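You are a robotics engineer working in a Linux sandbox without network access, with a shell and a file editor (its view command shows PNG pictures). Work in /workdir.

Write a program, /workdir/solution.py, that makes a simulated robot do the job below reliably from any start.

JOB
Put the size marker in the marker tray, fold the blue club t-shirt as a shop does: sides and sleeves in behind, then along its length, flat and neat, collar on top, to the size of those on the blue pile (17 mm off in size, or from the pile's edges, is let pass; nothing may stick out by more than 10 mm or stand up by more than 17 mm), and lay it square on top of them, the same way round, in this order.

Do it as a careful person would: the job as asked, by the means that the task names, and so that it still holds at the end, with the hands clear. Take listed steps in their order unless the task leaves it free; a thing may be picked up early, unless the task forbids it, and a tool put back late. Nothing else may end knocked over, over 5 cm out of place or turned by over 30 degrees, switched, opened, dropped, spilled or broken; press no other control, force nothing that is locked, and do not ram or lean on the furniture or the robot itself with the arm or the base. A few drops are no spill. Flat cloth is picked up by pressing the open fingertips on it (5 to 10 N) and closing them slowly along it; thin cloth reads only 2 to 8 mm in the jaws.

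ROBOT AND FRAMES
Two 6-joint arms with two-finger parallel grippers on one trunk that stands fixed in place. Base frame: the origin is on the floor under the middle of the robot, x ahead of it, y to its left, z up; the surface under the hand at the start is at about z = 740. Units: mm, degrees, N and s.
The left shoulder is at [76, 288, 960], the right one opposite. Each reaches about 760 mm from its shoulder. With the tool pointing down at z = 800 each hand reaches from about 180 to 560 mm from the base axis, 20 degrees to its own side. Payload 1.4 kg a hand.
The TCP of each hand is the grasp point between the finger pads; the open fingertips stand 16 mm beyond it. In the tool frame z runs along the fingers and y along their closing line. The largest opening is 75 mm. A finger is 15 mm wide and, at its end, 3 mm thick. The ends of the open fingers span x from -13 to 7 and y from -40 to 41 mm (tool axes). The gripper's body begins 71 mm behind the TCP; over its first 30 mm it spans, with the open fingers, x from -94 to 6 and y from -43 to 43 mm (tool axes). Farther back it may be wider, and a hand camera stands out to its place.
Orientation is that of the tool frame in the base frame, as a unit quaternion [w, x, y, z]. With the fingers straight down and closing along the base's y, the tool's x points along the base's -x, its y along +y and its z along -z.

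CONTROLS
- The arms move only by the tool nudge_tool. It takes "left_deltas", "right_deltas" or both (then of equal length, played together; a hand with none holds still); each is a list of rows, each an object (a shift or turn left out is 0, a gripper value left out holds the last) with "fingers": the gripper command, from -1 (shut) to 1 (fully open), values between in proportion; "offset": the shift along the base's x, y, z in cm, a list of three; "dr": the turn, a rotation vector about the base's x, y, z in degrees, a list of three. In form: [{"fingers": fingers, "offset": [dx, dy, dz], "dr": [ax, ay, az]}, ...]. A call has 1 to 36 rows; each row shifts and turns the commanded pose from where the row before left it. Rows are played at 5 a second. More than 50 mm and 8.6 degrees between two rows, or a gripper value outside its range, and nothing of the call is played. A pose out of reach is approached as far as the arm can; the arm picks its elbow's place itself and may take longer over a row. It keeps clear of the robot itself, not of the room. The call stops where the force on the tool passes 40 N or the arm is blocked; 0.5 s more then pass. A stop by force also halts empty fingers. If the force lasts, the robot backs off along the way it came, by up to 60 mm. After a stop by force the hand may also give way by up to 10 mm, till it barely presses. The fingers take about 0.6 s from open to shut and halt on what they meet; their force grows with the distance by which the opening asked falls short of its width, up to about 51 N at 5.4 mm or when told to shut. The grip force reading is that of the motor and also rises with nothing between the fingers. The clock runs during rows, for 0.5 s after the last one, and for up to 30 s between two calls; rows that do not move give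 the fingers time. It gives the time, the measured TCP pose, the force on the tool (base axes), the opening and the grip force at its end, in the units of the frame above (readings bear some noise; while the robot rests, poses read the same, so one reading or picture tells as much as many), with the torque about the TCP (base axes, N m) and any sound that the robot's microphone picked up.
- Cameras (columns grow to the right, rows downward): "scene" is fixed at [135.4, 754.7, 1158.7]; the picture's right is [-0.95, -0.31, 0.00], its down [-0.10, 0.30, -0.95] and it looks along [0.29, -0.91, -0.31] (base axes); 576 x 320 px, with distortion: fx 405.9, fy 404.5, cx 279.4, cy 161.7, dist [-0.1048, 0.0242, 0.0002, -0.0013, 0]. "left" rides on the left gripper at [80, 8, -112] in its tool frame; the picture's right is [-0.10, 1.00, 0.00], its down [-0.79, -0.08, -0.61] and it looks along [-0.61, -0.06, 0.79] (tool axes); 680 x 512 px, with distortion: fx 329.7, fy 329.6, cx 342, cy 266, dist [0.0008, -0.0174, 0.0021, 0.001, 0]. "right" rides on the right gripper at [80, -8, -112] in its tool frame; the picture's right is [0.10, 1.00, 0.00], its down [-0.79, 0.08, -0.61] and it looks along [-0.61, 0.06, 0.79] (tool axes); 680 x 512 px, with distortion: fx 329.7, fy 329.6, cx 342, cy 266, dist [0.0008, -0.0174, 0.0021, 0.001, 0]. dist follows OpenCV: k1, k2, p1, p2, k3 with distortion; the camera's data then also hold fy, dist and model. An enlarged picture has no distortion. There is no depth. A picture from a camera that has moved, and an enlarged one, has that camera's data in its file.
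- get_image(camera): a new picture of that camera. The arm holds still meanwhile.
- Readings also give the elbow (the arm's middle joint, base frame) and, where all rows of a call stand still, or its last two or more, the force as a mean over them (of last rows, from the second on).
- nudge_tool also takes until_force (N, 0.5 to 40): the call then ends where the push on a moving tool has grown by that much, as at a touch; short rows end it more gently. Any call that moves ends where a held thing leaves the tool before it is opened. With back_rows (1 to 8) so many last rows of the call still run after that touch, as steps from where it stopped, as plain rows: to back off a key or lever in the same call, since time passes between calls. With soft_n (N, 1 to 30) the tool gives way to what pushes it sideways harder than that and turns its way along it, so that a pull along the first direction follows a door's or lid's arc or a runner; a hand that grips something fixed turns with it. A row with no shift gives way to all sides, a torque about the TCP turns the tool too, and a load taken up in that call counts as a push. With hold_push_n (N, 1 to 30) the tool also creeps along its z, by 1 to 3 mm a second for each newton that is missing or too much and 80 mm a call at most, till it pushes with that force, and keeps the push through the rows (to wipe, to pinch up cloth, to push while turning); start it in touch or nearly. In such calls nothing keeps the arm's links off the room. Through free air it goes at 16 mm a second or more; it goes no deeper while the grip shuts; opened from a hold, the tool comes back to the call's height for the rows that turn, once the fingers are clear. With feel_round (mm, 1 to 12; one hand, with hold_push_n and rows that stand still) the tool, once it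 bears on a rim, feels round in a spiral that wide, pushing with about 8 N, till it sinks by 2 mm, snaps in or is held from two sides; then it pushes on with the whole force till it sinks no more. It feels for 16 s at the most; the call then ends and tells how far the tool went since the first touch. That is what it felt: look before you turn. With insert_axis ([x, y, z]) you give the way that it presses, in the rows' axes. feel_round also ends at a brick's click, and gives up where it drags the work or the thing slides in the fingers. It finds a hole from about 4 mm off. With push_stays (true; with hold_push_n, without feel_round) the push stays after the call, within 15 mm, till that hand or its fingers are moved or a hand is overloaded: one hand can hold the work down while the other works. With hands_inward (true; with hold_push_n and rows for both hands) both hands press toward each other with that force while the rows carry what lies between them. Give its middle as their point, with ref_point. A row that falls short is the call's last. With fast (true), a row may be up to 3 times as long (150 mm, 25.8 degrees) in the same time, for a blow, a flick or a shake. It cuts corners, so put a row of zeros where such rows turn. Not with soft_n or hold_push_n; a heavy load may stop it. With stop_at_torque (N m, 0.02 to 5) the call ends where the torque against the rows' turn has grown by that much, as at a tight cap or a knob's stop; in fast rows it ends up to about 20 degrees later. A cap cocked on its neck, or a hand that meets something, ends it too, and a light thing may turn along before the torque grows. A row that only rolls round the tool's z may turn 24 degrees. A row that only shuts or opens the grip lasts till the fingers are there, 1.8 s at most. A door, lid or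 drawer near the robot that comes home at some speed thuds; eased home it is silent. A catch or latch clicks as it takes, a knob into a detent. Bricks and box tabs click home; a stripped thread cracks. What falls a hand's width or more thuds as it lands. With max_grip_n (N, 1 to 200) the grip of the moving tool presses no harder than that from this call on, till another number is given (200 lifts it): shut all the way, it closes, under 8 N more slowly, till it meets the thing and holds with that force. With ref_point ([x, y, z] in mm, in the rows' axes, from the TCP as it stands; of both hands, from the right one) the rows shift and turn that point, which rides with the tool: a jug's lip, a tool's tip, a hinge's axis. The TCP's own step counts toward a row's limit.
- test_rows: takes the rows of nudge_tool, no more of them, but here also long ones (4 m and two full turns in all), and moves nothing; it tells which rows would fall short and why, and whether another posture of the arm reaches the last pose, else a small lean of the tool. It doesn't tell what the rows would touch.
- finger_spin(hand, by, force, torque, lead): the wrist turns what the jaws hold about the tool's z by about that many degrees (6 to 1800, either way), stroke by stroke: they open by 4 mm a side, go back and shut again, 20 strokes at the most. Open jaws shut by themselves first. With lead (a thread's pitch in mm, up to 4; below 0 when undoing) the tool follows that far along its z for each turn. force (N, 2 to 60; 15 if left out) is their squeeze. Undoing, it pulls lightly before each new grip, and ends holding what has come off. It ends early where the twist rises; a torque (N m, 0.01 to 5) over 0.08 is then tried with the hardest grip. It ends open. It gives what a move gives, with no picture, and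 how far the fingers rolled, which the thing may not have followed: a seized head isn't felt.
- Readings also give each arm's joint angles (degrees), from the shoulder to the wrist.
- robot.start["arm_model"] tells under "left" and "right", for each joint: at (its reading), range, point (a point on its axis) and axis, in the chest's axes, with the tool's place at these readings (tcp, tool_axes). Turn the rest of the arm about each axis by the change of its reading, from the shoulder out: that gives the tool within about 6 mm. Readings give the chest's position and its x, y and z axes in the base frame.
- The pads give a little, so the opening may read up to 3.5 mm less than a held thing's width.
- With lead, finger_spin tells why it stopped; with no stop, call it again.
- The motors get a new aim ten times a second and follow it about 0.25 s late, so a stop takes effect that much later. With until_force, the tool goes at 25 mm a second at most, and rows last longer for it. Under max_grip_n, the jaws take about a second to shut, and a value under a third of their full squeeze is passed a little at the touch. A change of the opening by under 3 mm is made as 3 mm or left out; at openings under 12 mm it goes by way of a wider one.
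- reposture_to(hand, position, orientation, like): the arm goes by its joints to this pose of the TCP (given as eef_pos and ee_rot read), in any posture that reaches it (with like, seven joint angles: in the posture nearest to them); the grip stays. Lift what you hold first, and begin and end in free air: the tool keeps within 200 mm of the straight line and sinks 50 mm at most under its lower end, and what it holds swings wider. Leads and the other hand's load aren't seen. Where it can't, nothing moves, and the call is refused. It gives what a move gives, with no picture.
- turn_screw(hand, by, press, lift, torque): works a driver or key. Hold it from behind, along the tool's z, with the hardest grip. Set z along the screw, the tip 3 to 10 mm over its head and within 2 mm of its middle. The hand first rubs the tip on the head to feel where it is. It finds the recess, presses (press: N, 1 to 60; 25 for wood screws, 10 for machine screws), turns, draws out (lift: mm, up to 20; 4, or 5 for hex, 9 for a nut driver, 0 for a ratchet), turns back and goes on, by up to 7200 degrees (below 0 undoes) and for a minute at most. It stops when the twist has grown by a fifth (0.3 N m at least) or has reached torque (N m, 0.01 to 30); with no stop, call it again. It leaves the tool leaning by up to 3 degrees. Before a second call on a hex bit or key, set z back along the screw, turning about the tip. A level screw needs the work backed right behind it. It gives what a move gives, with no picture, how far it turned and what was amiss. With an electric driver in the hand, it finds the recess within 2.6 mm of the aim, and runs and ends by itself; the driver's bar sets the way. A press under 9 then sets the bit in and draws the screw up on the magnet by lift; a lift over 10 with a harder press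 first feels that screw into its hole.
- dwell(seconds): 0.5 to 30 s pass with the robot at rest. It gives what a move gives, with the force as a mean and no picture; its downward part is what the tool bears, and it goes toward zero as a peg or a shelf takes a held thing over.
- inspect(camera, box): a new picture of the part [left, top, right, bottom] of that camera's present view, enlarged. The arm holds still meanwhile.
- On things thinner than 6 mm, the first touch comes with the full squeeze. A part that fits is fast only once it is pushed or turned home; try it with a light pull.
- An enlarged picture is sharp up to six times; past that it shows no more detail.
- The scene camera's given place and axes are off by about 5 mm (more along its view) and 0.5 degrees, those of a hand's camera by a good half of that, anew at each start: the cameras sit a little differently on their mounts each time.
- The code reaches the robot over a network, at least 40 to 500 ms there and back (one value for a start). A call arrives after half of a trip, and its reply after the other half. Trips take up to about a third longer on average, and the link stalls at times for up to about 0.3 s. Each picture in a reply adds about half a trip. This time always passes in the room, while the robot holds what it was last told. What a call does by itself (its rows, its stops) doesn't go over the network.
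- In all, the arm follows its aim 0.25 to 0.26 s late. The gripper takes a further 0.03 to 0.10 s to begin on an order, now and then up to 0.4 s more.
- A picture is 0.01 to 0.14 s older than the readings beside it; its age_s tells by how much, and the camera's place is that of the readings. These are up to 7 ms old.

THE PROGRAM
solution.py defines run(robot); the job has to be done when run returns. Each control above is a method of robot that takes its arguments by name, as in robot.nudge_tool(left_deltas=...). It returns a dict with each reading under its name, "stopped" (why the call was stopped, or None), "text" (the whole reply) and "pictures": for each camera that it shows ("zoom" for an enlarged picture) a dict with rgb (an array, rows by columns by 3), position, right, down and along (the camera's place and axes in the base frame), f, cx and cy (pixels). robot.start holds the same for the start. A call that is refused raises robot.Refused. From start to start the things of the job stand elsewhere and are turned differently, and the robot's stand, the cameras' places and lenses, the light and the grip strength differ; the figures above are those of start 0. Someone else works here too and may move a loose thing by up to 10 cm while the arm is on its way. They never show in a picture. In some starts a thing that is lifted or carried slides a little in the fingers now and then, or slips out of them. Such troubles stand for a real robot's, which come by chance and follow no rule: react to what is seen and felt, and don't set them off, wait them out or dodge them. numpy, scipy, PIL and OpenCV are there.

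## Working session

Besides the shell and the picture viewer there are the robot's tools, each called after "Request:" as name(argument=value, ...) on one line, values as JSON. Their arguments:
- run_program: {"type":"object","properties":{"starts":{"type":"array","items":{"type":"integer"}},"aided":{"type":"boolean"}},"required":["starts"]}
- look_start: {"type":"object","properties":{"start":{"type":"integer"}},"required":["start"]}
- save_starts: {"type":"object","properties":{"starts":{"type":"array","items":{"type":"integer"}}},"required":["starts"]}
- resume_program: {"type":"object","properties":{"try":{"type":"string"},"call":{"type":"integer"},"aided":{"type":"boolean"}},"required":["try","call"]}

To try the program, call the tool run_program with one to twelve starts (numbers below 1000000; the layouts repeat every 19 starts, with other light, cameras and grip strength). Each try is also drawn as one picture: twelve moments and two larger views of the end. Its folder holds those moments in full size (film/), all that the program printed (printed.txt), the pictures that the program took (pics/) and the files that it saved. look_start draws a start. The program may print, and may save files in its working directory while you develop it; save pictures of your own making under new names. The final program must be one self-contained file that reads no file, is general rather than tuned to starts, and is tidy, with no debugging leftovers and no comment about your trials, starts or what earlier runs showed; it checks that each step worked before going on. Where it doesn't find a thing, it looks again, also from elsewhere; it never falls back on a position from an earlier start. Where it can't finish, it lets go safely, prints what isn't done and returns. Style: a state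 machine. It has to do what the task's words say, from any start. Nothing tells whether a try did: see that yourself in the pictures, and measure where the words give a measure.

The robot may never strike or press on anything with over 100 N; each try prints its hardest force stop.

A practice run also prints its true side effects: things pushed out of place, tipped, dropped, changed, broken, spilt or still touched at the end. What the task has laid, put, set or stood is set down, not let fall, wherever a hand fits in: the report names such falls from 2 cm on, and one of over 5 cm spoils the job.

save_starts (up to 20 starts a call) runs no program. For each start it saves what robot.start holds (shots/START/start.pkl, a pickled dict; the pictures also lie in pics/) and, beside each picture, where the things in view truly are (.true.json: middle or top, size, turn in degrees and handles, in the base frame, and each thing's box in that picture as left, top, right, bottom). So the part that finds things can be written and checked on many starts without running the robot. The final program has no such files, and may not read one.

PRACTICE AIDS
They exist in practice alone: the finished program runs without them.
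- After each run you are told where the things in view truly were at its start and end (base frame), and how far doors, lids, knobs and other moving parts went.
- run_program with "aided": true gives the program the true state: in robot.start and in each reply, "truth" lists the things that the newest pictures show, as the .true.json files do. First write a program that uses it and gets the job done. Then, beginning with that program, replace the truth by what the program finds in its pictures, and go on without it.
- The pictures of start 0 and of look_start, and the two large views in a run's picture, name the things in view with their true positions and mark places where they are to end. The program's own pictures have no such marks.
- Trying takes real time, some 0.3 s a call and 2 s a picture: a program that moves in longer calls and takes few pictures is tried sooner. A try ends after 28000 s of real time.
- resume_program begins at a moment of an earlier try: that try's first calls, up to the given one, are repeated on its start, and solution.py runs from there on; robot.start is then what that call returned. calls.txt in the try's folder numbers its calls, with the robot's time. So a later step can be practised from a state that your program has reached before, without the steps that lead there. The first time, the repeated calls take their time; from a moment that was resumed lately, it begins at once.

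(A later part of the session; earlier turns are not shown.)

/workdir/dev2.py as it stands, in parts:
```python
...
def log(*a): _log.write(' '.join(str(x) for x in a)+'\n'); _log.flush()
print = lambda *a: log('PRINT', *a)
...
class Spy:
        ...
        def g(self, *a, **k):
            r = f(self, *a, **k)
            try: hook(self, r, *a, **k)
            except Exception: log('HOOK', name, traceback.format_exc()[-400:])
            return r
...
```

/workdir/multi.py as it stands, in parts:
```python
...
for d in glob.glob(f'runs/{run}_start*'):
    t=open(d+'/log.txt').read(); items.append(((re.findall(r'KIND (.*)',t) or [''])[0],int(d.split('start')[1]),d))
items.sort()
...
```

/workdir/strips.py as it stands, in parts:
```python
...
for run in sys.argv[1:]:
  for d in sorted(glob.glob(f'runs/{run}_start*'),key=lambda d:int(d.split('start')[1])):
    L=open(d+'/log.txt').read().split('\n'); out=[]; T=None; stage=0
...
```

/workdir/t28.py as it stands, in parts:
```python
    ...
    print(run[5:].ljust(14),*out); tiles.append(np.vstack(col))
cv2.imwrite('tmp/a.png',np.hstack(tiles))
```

```bash
cd /workdir && c() { cut -c1-${1:-200}; }; echo 100; grep -B8 -A12 "^89 " runs/034_start100/log.txt | c; grep -B7 -A4 "PRINT make_room" runs/034_start100/log.txt | c 170; echo 97;  grep -B4 -A5 "PRINT make_room" runs/034_start97/log.txt | c 170; echo 96; grep -B2 -A1 "STOP.*force" runs/034_start96/log.txt | c; echo 111; sed -n '/SEEK size/,$p' runs/034_start111/log.txt | head -14 | c 170; echo 108;  grep -B3 -A5 "PRINT move_m" runs/034_start108/log.txt | c 170
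```

```text
100
TIPS m0 own [-224, 167, -223, -165, 118, -247, 122, 255] neck [210, 4] top 748.0
83 [fold_side/travel] t=179.2 rt=5  | l [353, 272, 815] F[0, 0, 1] w36.0 | r [350, -126, 816] F[0, 1, 1] w35.6
  hover [-1.   0.1] [1.6 1. ]
86 [fold_side/pinch_up/lower] t=181.9 rt=2  | l [361, 275, 766] F[0, 0, 2] w36.0 | r [357, -122, 766] F[0, 0, 1] w35.6
87 [fold_side/pinch_up/lower] t=183.2 rt=5  | l [358, 277, 746] F[-1, 0, 1] w36.0 | r [356, -123, 745] F[-2, -1, 2] w35.6
  lowered [-0.3  0.6  3. ] [ 0.3 -0.4  2.4]
88 [fold_side/pinch/press] t=187.5 rt=52  | l [360, 279, 740] F[-1, -2, 7] w3.2 | r [358, -125, 744] F[1, 2, 10] w3.2
PINCH ([186, 94], [189, 92], 3.2) ([-213, 91], [-215, 89], 3.2)
89 [fold_side/carry] t=189.3 rt=51 STOP stopped in row 5 (right hand): the force on the tool passed its limit  | l [388, 280, 783] F[1, -1, -11] w3.2 | r [384, -124, 776] F[1, 0, 0] w3.2
PRINT fold_side: carrying was stopped: stopped in row 5 (right hand): the force on the tool passed its limit at 40 N (the readings are from after the stop); the commanded pose is now the measured one
90 [let_go] t=191.0 rt=59  | l [365, 278, 740] F[0, 0, 12] w3.2 | r [359, -124, 747] F[0, 0, 8] w3.2
91 [let_go/release/set_fingers] t=192.7 rt=16  | l [370, 280, 740] F[3, -2, 12] w60.0 | r [358, -125, 744] F[0, 0, 1] w59.6
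92 [let_go] t=195.2 rt=23  | l [361, 279, 874] F[0, 0, -2] w60.4
93 [let_go] t=197.4 rt=12  | r [361, -124, 877] F[0, 0, 0] w59.6
94 [fold_side/travel] t=199.2 rt=2  | l [353, 278, 817] F[0, 0, 1] w36.4 | r [348, -130, 819] F[0, 0, 1] w35.6
  hover [-7.6 -0.8] [-0.   8.8]
97 [fold_side/pinch_up/lower] t=201.7 rt=4  | l [351, 275, 767] F[0, 2, 2] w36.4 | r [354, -116, 767] F[2, 0, 1] w35.6
98 [fold_side/pinch_up/lower] t=203.0 rt=10  | l [354, 274, 746] F[1, 1, 1] w36.4 | r [355, -115, 746] F[-1, -1, 4] w35.6
  lowered [ 3.  -1.2  2.8] [0.5 0.3 3.1]
99 [fold_side/pinch/press] t=211.5 rt=91  | l [362, 274, 739] F[0, -1, 8] w4.0 | r [361, -115, 745] F[-1, -1, 9] w8.6
PINCH ([185, 101], [184, 90], 4.0) ([-205, 93], [-205, 86], 8.6)
PILES seen [-1, 1, -1] [7, 10, 1] [1, 1, -2] from home [-1, -1]
132 [make_room/make_room/travel] t=302.6 rt=3  | r [288, -305, 876] F[0, 0, 2] w59.8
133 [make_room/make_room/lower] t=303.9 rt=2  | r [284, -305, 829] F[0, 0, 0] w59.8
134 [make_room/make_room/lower] t=305.2 rt=2  | r [291, -305, 806] F[0, 0, 3] w59.8
  lowered [ 2.2 -0.4  0.5]
135 [make_room/drag/press] t=309.8 rt=13  | r [301, -262, 801] F[-1, -7, 16] w58.8
136 [make_room/make_room/drag] t=311.3 rt=4  | r [322, -239, 829] F[0, -1, -2] w59.8
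PRINT make_room: a hand didn't get where it should
137 [let_go/release/set_fingers] t=312.8 rt=3  | l [183, 297, 936] F[-1, 1, 0] w60.0 | r [321, -239, 830] F[1, -1, -1] w59.8
138 [let_go] t=314.2 rt=1  | r [323, -239, 880] F[1, 0, -2] w59.8
139 [make_room/park/travel] t=315.9 rt=2  | l [182, 300, 931] F[1, 0, 2] w75.0
140 [make_room/look_down/look_from] t=318.4 rt=2  | r [263, -298, 982] F[-1, 0, -2] w74.8
97
123 [make_room/make_room/lower] t=233.9 rt=2  | r [295, -260, 805] F[1, -1, 4] w60.0
  lowered [ 0.4  0.1 -0.2]
124 [make_room/drag/press] t=237.1 rt=10  | r [300, -257, 799] F[-3, -8, 16] w59.2
125 [make_room/make_room/drag] t=238.3 rt=3  | r [329, -239, 828] F[0, 1, -1] w60.0
PRINT make_room: a hand didn't get where it should
126 [let_go/release/set_fingers] t=239.6 rt=2  | l [183, 299, 934] F[2, 0, 1] w60.0 | r [327, -240, 828] F[0, 1, 0] w60.0
127 [let_go] t=240.8 rt=1  | r [331, -238, 880] F[1, -1, -1] w60.0
128 [make_room/park/travel] t=242.1 rt=1  | l [184, 299, 931] F[0, 0, 1] w75.0
129 [make_room/look_down/look_from] t=244.3 rt=3  | r [270, -260, 982] F[3, 1, 0] w75.0
SEEK pile [ 301.8 -253.6   -3.2] [ 0.7 -0.4  0.9] wall 200
--
134 [make_room/make_room/lower] t=251.0 rt=1  | r [303, -253, 805] F[0, 0, 2] w60.0
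  lowered [ 0.8  0.4 -0.1]
135 [make_room/drag/press] t=254.1 rt=9  | r [306, -250, 799] F[-2, -10, 18] w59.0
136 [make_room/make_room/drag] t=255.3 rt=3  | r [326, -229, 829] F[1, 0, -2] w60.0
PRINT make_room: a hand didn't get where it should
137 [let_go/release/set_fingers] t=256.5 rt=3  | l [184, 300, 931] F[0, 0, 0] w60.0 | r [324, -229, 830] F[0, -1, -2] w60.0
138 [let_go] t=257.7 rt=2  | r [327, -228, 879] F[1, -1, -2] w60.0
139 [make_room/park/travel] t=258.5 rt=1  | l [184, 300, 930] F[0, 0, 0] w75.0
140 [make_room/look_down/look_from] t=260.7 rt=3  | r [276, -252, 981] F[0, 0, -1] w75.0
SEEK pile [ 305.4 -244.8   -4.3] [ 1.3 -0.7  0.8] wall 208
96
138 [make_room/lower] t=316.2 rt=5  | l [308, 88, 748] F[0, 0, 2] w68.5 | r [305, -31, 745] F[-1, 0, 8] w67.8
  lowered [ 5.9 -2.5 -1.6] [-1.  -1.5 -5.2]
139 [make_room/pinch/press] t=321.9 rt=47 STOP stopped in row 9 (left hand): the force on the tool passed its limit a | l [314, 80, 745] F[-2, 1, 2] w58.6 | r [309, -30, 745] F[0, 0, 4] w58.6
140 [make_room/pinch/set_fingers] t=324.4 rt=22  | l [316, 79, 745] F[1, 0, 1] w6.7 | r [313, -29, 745] F[2, 1, 4] w5.8
--
170 [make_room/lower] t=401.4 rt=3  | l [305, 91, 744] F[0, 2, 1] w54.4 | r [308, -30, 745] F[-3, -1, 9] w53.4
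  lowered [ 3.6 -0.2 -5.9] [ 1.2 -0.5 -5.4]
171 [make_room/pinch/press] t=402.9 rt=8 STOP stopped in row 4 (left hand): the force on the tool passed its limit a | l [308, 87, 744] F[-1, 1, 1] w54.4 | r [308, -29, 745] F[-2, -1, 6] w53.4
172 [make_room/pinch/set_fingers] t=404.5 rt=8  | l [310, 87, 745] F[0, 0, 0] w1.9 | r [310, -29, 746] F[-2, -2, 2] w3.5
111
SEEK size marker [ 288.9 -227.7    0.   802. ] [ 2.  -0.1 -0.6] wall 219
55 [move_marker/look_from] t=109.7 rt=4  | r [286, -225, 866] F[1, 0, 0] w64.0
58 [move_marker/lower] t=113.1 rt=1  | r [282, -226, 834] F[0, -1, 1] w64.0
59 [move_marker/lower] t=114.8 rt=3  | r [293, -226, 808] F[-2, -1, 2] w64.0
  lowered [ 5.9 -0.4 -0.7]
60 [move_marker/set_fingers] t=117.0 rt=6  | r [293, -226, 808] F[-3, -1, 1] w37.3
61 [move_marker/carry] t=121.8 rt=10 STOP stopped in row 18 (right hand): the held thing left the tool; the comm | r [550, -266, 881] F[-1, 0, -1] w8.2
     ! heard: thud
PRINT move_marker: what the fingers held has slipped out
62 [let_go] t=127.6 rt=6  | r [286, -228, 809] F[-1, -1, 3] w0.7
63 [let_go/release/set_fingers] t=129.3 rt=4  | l [186, 300, 930] F[0, 0, 0] w60.1 | r [286, -226, 808] F[-1, 0, 2] w60.1
64 [let_go] t=131.0 rt=4  | r [320, -224, 878] F[0, 0, -1] w60.1
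65 [move_marker/look_down/look_from] t=135.2 rt=5  | r [308, -224, 954] F[-2, -1, 0] w74.9
68 [move_marker/look_down/look_from] t=139.5 rt=2  | r [341, -257, 950] F[1, 0, 1] w74.9
108
55 [move_marker/look_down/look_from] t=109.5 rt=4  | r [271, -254, 956] F[0, 0, 0] w75.0
SEEK size marker [ 249.4 -256.4    0.   802. ] [ 2.5 -0.9 -0.3] wall 243
58 [move_marker/look_from] t=116.0 rt=5  | r [249, -256, 861] F[0, 0, 0] w64.0
PRINT move_marker: the size marker is no longer where it was
61 [let_go/release/set_fingers] t=119.8 rt=2  | l [184, 299, 930] F[1, 0, 1] w60.0 | r [250, -257, 861] F[-2, 0, 0] w60.0
62 [let_go] t=121.4 rt=2  | r [310, -256, 880] F[-2, 0, 0] w60.0
63 [move_marker/look_down/look_from] t=125.7 rt=5  | r [270, -253, 951] F[0, 0, 0] w75.0
66 [move_marker/look_down/look_from] t=129.9 rt=2  | r [287, -303, 952] F[-1, -1, -1] w75.0
SEEK size marker [ 276.1 -305.    -2.   802. ] [ 0.9 -0.7 -0.3] wall 195
```

```bash
cd /workdir && cat > res2.py <<'EOF'
# res2.py run [starts]: top view and side view of each laid shirt -> tmp/a.png
import sys,glob,re,cv2,numpy as np
run=sys.argv[1]; T=[]
ds=[d for d in glob.glob(f'runs/{run}_start*') if glob.glob(d+'/v6.png') and (len(sys.argv)<3 or d.split('start')[1] in sys.argv[2].split(','))]
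kind=lambda d:(re.findall(r'KIND (.*)',open(d+'/log.txt').read()) or [''])[0]
for d in sorted(ds,key=lambda d:(kind(d),int(d.split('start')[1]))):
    a=cv2.imread(d+'/v6.png')[50:516,60:506]; b=cv2.imread(d+'/s6.png'); W=320 if len(ds)>6 or len(ds)==5 else 400
    if len(ds) in (11,12): W=266
    a=cv2.resize(a,(W,int(W*a.shape[0]/a.shape[1])),interpolation=cv2.INTER_AREA); b=cv2.resize(b,(W,int(W*.55)),interpolation=cv2.INTER_AREA)
    cv2.putText(a,d.split('start')[1]+' '+kind(d),(2,12),0,.42,(0,255,0),1); T.append(np.vstack([a,b]))
n=1600//W; T+=[T[0]*0]*(-len(T)%n)
cv2.imwrite('tmp/a.png',np.vstack([np.hstack(T[i:i+n]) for i in range(0,len(T),n)]))
EOF
python3 res2.py 034; python3 -c "
import cv2,numpy as np,glob
f=sorted(glob.glob('runs/034_start111/pics/*right.png')); g=sorted(glob.glob('runs/034_start109/pics/*right.png'))
print([x[-13:-10] for x in f[9:]], [x[-13:-10] for x in g[9:]])
ims=[cv2.resize(cv2.imread(x),(510,384)) for x in (f[12],f[14],f[15],g[13],g[14],g[15])]
cv2.imwrite('tmp/b.png',np.vstack([np.hstack(ims[:3]),np.hstack(ims[3:])]))"
```

```text
['063', '067', '071', '075', '088', '091', '095', '099', '102', '107', '110', '114', '117', '121', '125', '129', '132', '136', '139', '144', '147', '151', '154', '157'] ['062', '066', '070', '076', '084', '088', '091', '095', '098', '103', '107', '110', '114', '117', '122', '125', '129', '132', '136', '140', '144', '147', '151', '154', '158', '162', '165', '168', '172']
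```

View /workdir/tmp/a.png

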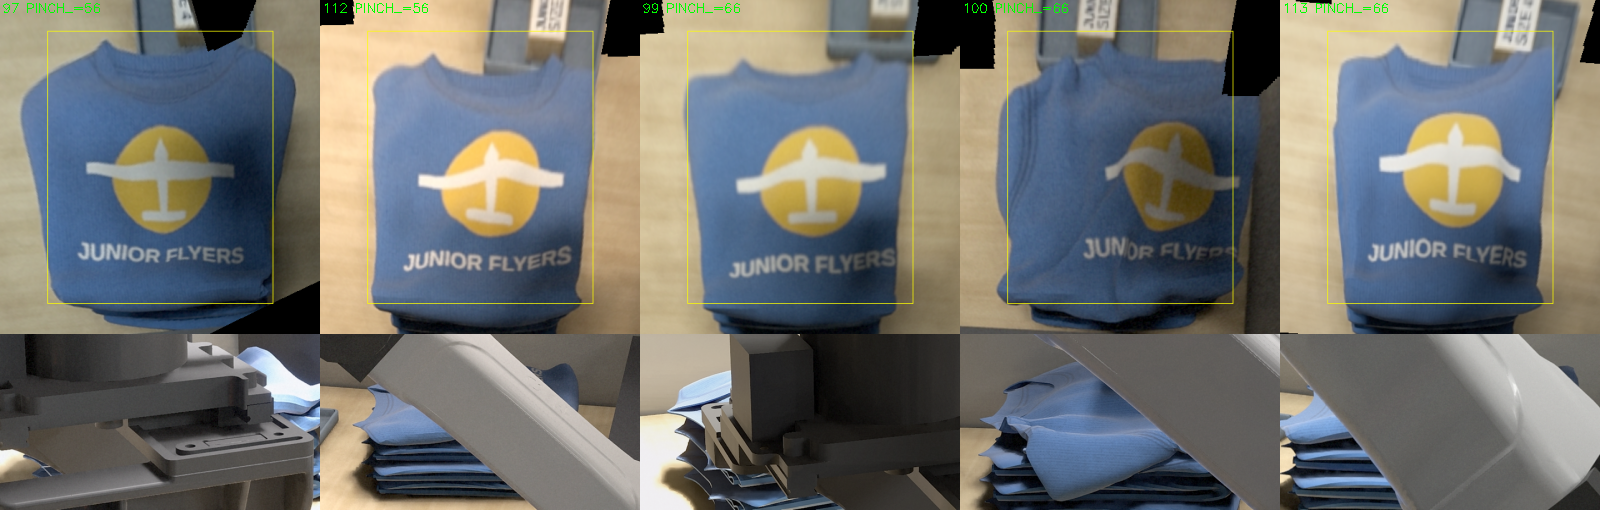

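View /workdir/tmp/b.png

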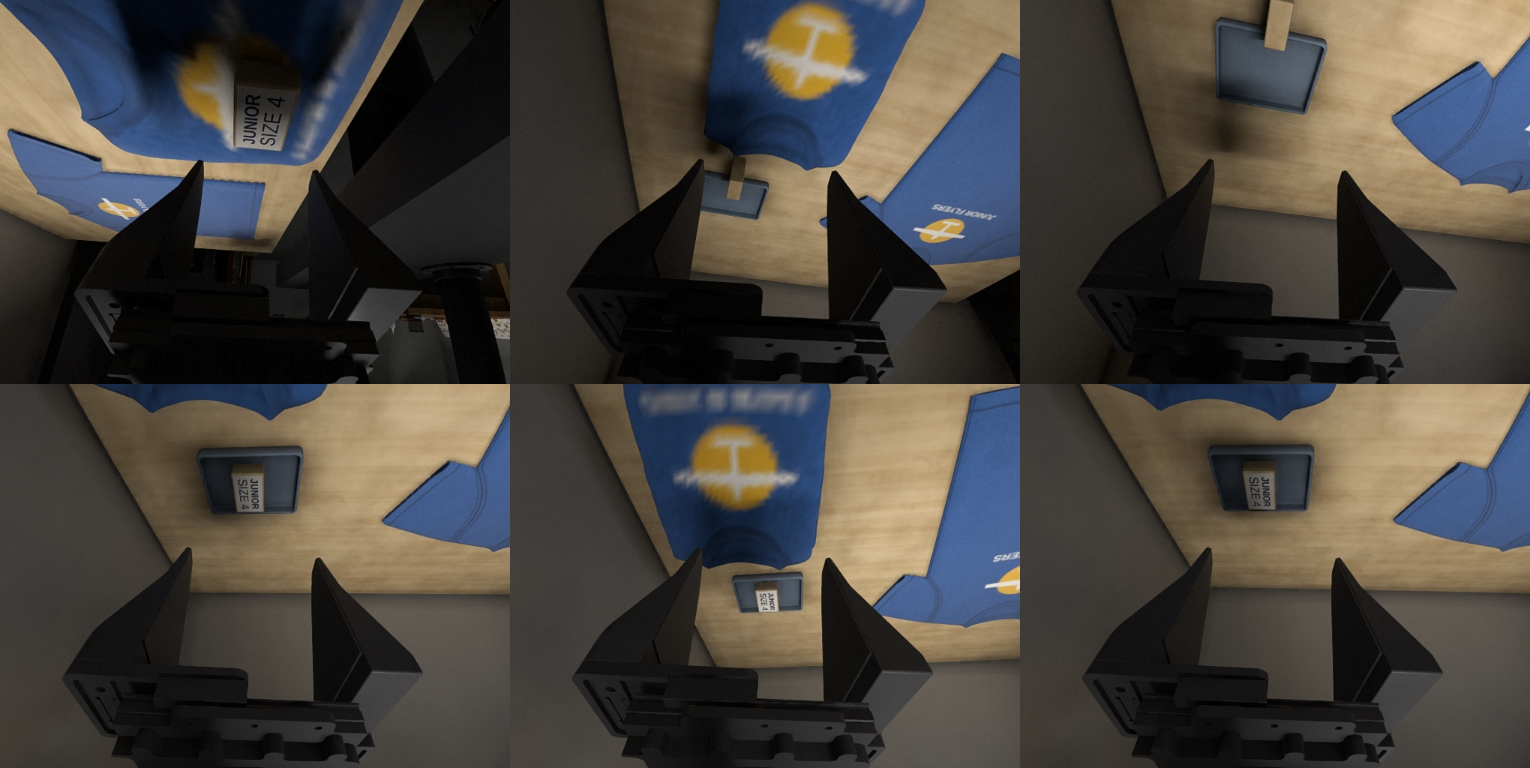

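```bash
cd /workdir
grep -E "^(FOUND [345]|PINCH|TIPS (hang|m2))" runs/034_start97/log.txt runs/034_start112/log.txt runs/034_start99/log.txt runs/034_start113/log.txt| cut -c10-190; python3 -c "
import cv2,numpy as np
R=[]
for s in (97,112,99,113):
    R.append(np.vstack([cv2.resize(cv2.imread(f'runs/034_start{s}/{n}.png'),(400,227)) if n!='v2' else cv2.resize(cv2.imread(f'runs/034_start{s}/{n}.png')[130:560],(400,287)) for n in ('v2','v3','v4')]))
cv2.imwrite('tmp/a.png',np.hstack(R))"
```

```text
start97/log.txt:PINCH ([187, 94], [189, 90], 3.2) ([-211, 92], [-212, 90], 3.2)
start97/log.txt:FOUND 3 [377.1 134.3  91.4] [90.4 89.8] off [-0.9  3.   2. ]
start97/log.txt:PINCH ([186, -79], [188, -82], 3.2) ([-213, -76], [-215, -77], 3.6)
start97/log.txt:FOUND 4 [383.5 135.3  93.1] [ 89.6  96.7 -91.9  89.8] off [-3.7  0.8  1.7]
start97/log.txt:TIPS m2 own [-218, 38, -215, -4, 131, 52, 117, -50] neck [206, 3] top 764.0
start97/log.txt:FOUND 5 [476.1  34.5   2.3] [ 87.4  94.3 -93.7  90.3] off [ 6.1 14.5 -3.7]
start97/log.txt:TIPS m2 own [-220, 39, -223, -10, 130, 40, 109, -61] neck [200, -12] top 764.0
start97/log.txt:PINCH ([-18, 63], [-12, 50], 6.8) ([-24, -57], [-23, -56], 6.6)
start97/log.txt:TIPS hang own [-18, 68, -8, -22, 9, 29, -8, -10] neck [18, -13] top 1038.0 mid 924.0 corners [43, -95, 29, 101, -55, 85, -38, -66]
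start97/log.txt:TIPS hang own [-14, 58, -4, -25, -7, 18, -13, -3] neck [8, -7] top 1045.0 mid 933.0 corners [56, -96, 47, 90, -51, 90, -17, -75]
start112/log.txt:PINCH ([189, 94], [191, 90], 3.1) ([-210, 89], [-209, 86], 3.4)
start112/log.txt:FOUND 3 [376.6 115.4  90.8] [89.5 87.8] off [-1.4  4.1  2.7]
start112/log.txt:PINCH ([187, -78], [191, -80], 3.1) ([-212, -74], [-212, -78], 3.4)
start112/log.txt:FOUND 4 [380.2 116.5  91.3] [ 89.   91.9 -91.8  80.1] off [-6.4  1.   0.5]
start112/log.txt:TIPS m2 own [-219, 33, -216, -4, 133, 58, 106, -55] neck [207, -1] top 766.0
start112/log.txt:FOUND 5 [473.2  29.6   2. ] [ 90.4  92.  -90.2  77.5] off [ 3.2  9.6 -4. ]
start112/log.txt:TIPS m2 own [-218, 25, -217, -14, 129, 58, 103, -50] neck [206, 1] top 762.0
start112/log.txt:PINCH ([-21, 67], [-15, 55], 7.5) ([-21, -53], [-17, -51], 7.5)
start112/log.txt:TIPS hang own [-27, 13, -23, -20, 16, 48, -20, -11] neck [18, -21] top 1042.0 mid 928.0 corners [54, -64, 40, 64, -13, 79, -38, -74]
start112/log.txt:TIPS hang own [-26, 29, -15, -12, 3, 59, -18, -3] neck [29, 0] top 1055.0 mid 944.0 corners [54, -53, 28, 84, -38, 68, -32, -63]
start99/log.txt:PINCH ([185, 94], [187, 87], 3.2) ([-212, 90], [-212, 83], 3.2)
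start99/log.txt:FOUND 3 [382.3  95.   89.6] [88.8 89.9] off [3.7 0.6 0.6]
start99/log.txt:PINCH ([186, -76], [187, -80], 3.0) ([-213, -77], [-215, -78], 3.2)
start99/log.txt:FOUND 4 [392.1  92.5  92.9] [ 89.9  90.2 -93.8  71.9] off [-0.2 -2.4  3.3]
start99/log.txt:TIPS m2 own [-216, 35, -208, 20, 145, 47, 118, -64] neck [207, 0] top 765.0
start99/log.txt:FOUND 5 [488.6  26.5   2.5] [ 89.1  91.5 -94.1  69.9] off [ 8.   6.5 -3.5]
start99/log.txt:TIPS m2 own [-221, 37, -214, 22, 143, 43, 108, -65] neck [201, -9] top 763.0
start99/log.txt:PINCH ([-18, 72], [-12, 58], 7.5) ([-24, -48], [-21, -47], 7.8)
start99/log.txt:TIPS hang own [-19, 17, -17, -9, 10, 51, -28, 3] neck [48, -6] top 1044.0 mid 931.0 corners [48, 71, -8, 83, -56, -42, 44, -76]
start99/log.txt:TIPS hang own [-20, 24, -9, -3, 18, 59, -24, 15] neck [40, 8] top 1056.0 mid 946.0 corners [56, -54, 62, 65, -7, 87, -39, -52]
start113/log.txt:PINCH ([187, 89], [190, 85], 3.2) ([-210, 89], [-210, 85], 3.2)
start113/log.txt:FOUND 3 [375.7 103.4  87.7] [89.6 85.5] off [-2.3  3.4  0. ]
start113/log.txt:PINCH ([187, -83], [189, -83], 2.9) ([-211, -80], [-213, -81], 3.2)
start113/log.txt:FOUND 4 [378.9 104.3  88.1] [ 88.8  90.  -91.5  82.6] off [-6.8  1.3  0.4]
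start113/log.txt:TIPS m2 own [-218, 28, -213, -14, 133, 57, 117, -67] neck [207, 1] top 763.0
start113/log.txt:FOUND 5 [474.1  27.3   1.8] [ 89.7  88.9 -90.8  79.4] off [ 4.1  7.3 -4.2]
start113/log.txt:TIPS m2 own [-216, 24, -215, -25, 132, 57, 114, -67] neck [207, -2] top 761.0
start113/log.txt:PINCH ([-20, 65], [-14, 51], 6.4) ([-22, -55], [-19, -54], 6.7)
start113/log.txt:TIPS hang own [-20, 38, -14, 1, 16, 58, -20, 9] neck [36, -8] top 1053.0 mid 941.0 corners [47, 76, -40, 70, -31, -55, 31, -83]
start113/log.txt:TIPS hang own [-23, 45, -16, 0, 7, 63, -24, 14] neck [19, 6] top 1054.0 mid 945.0 corners [40, -70, 39, 88, -44, 77, -5, -82]
```

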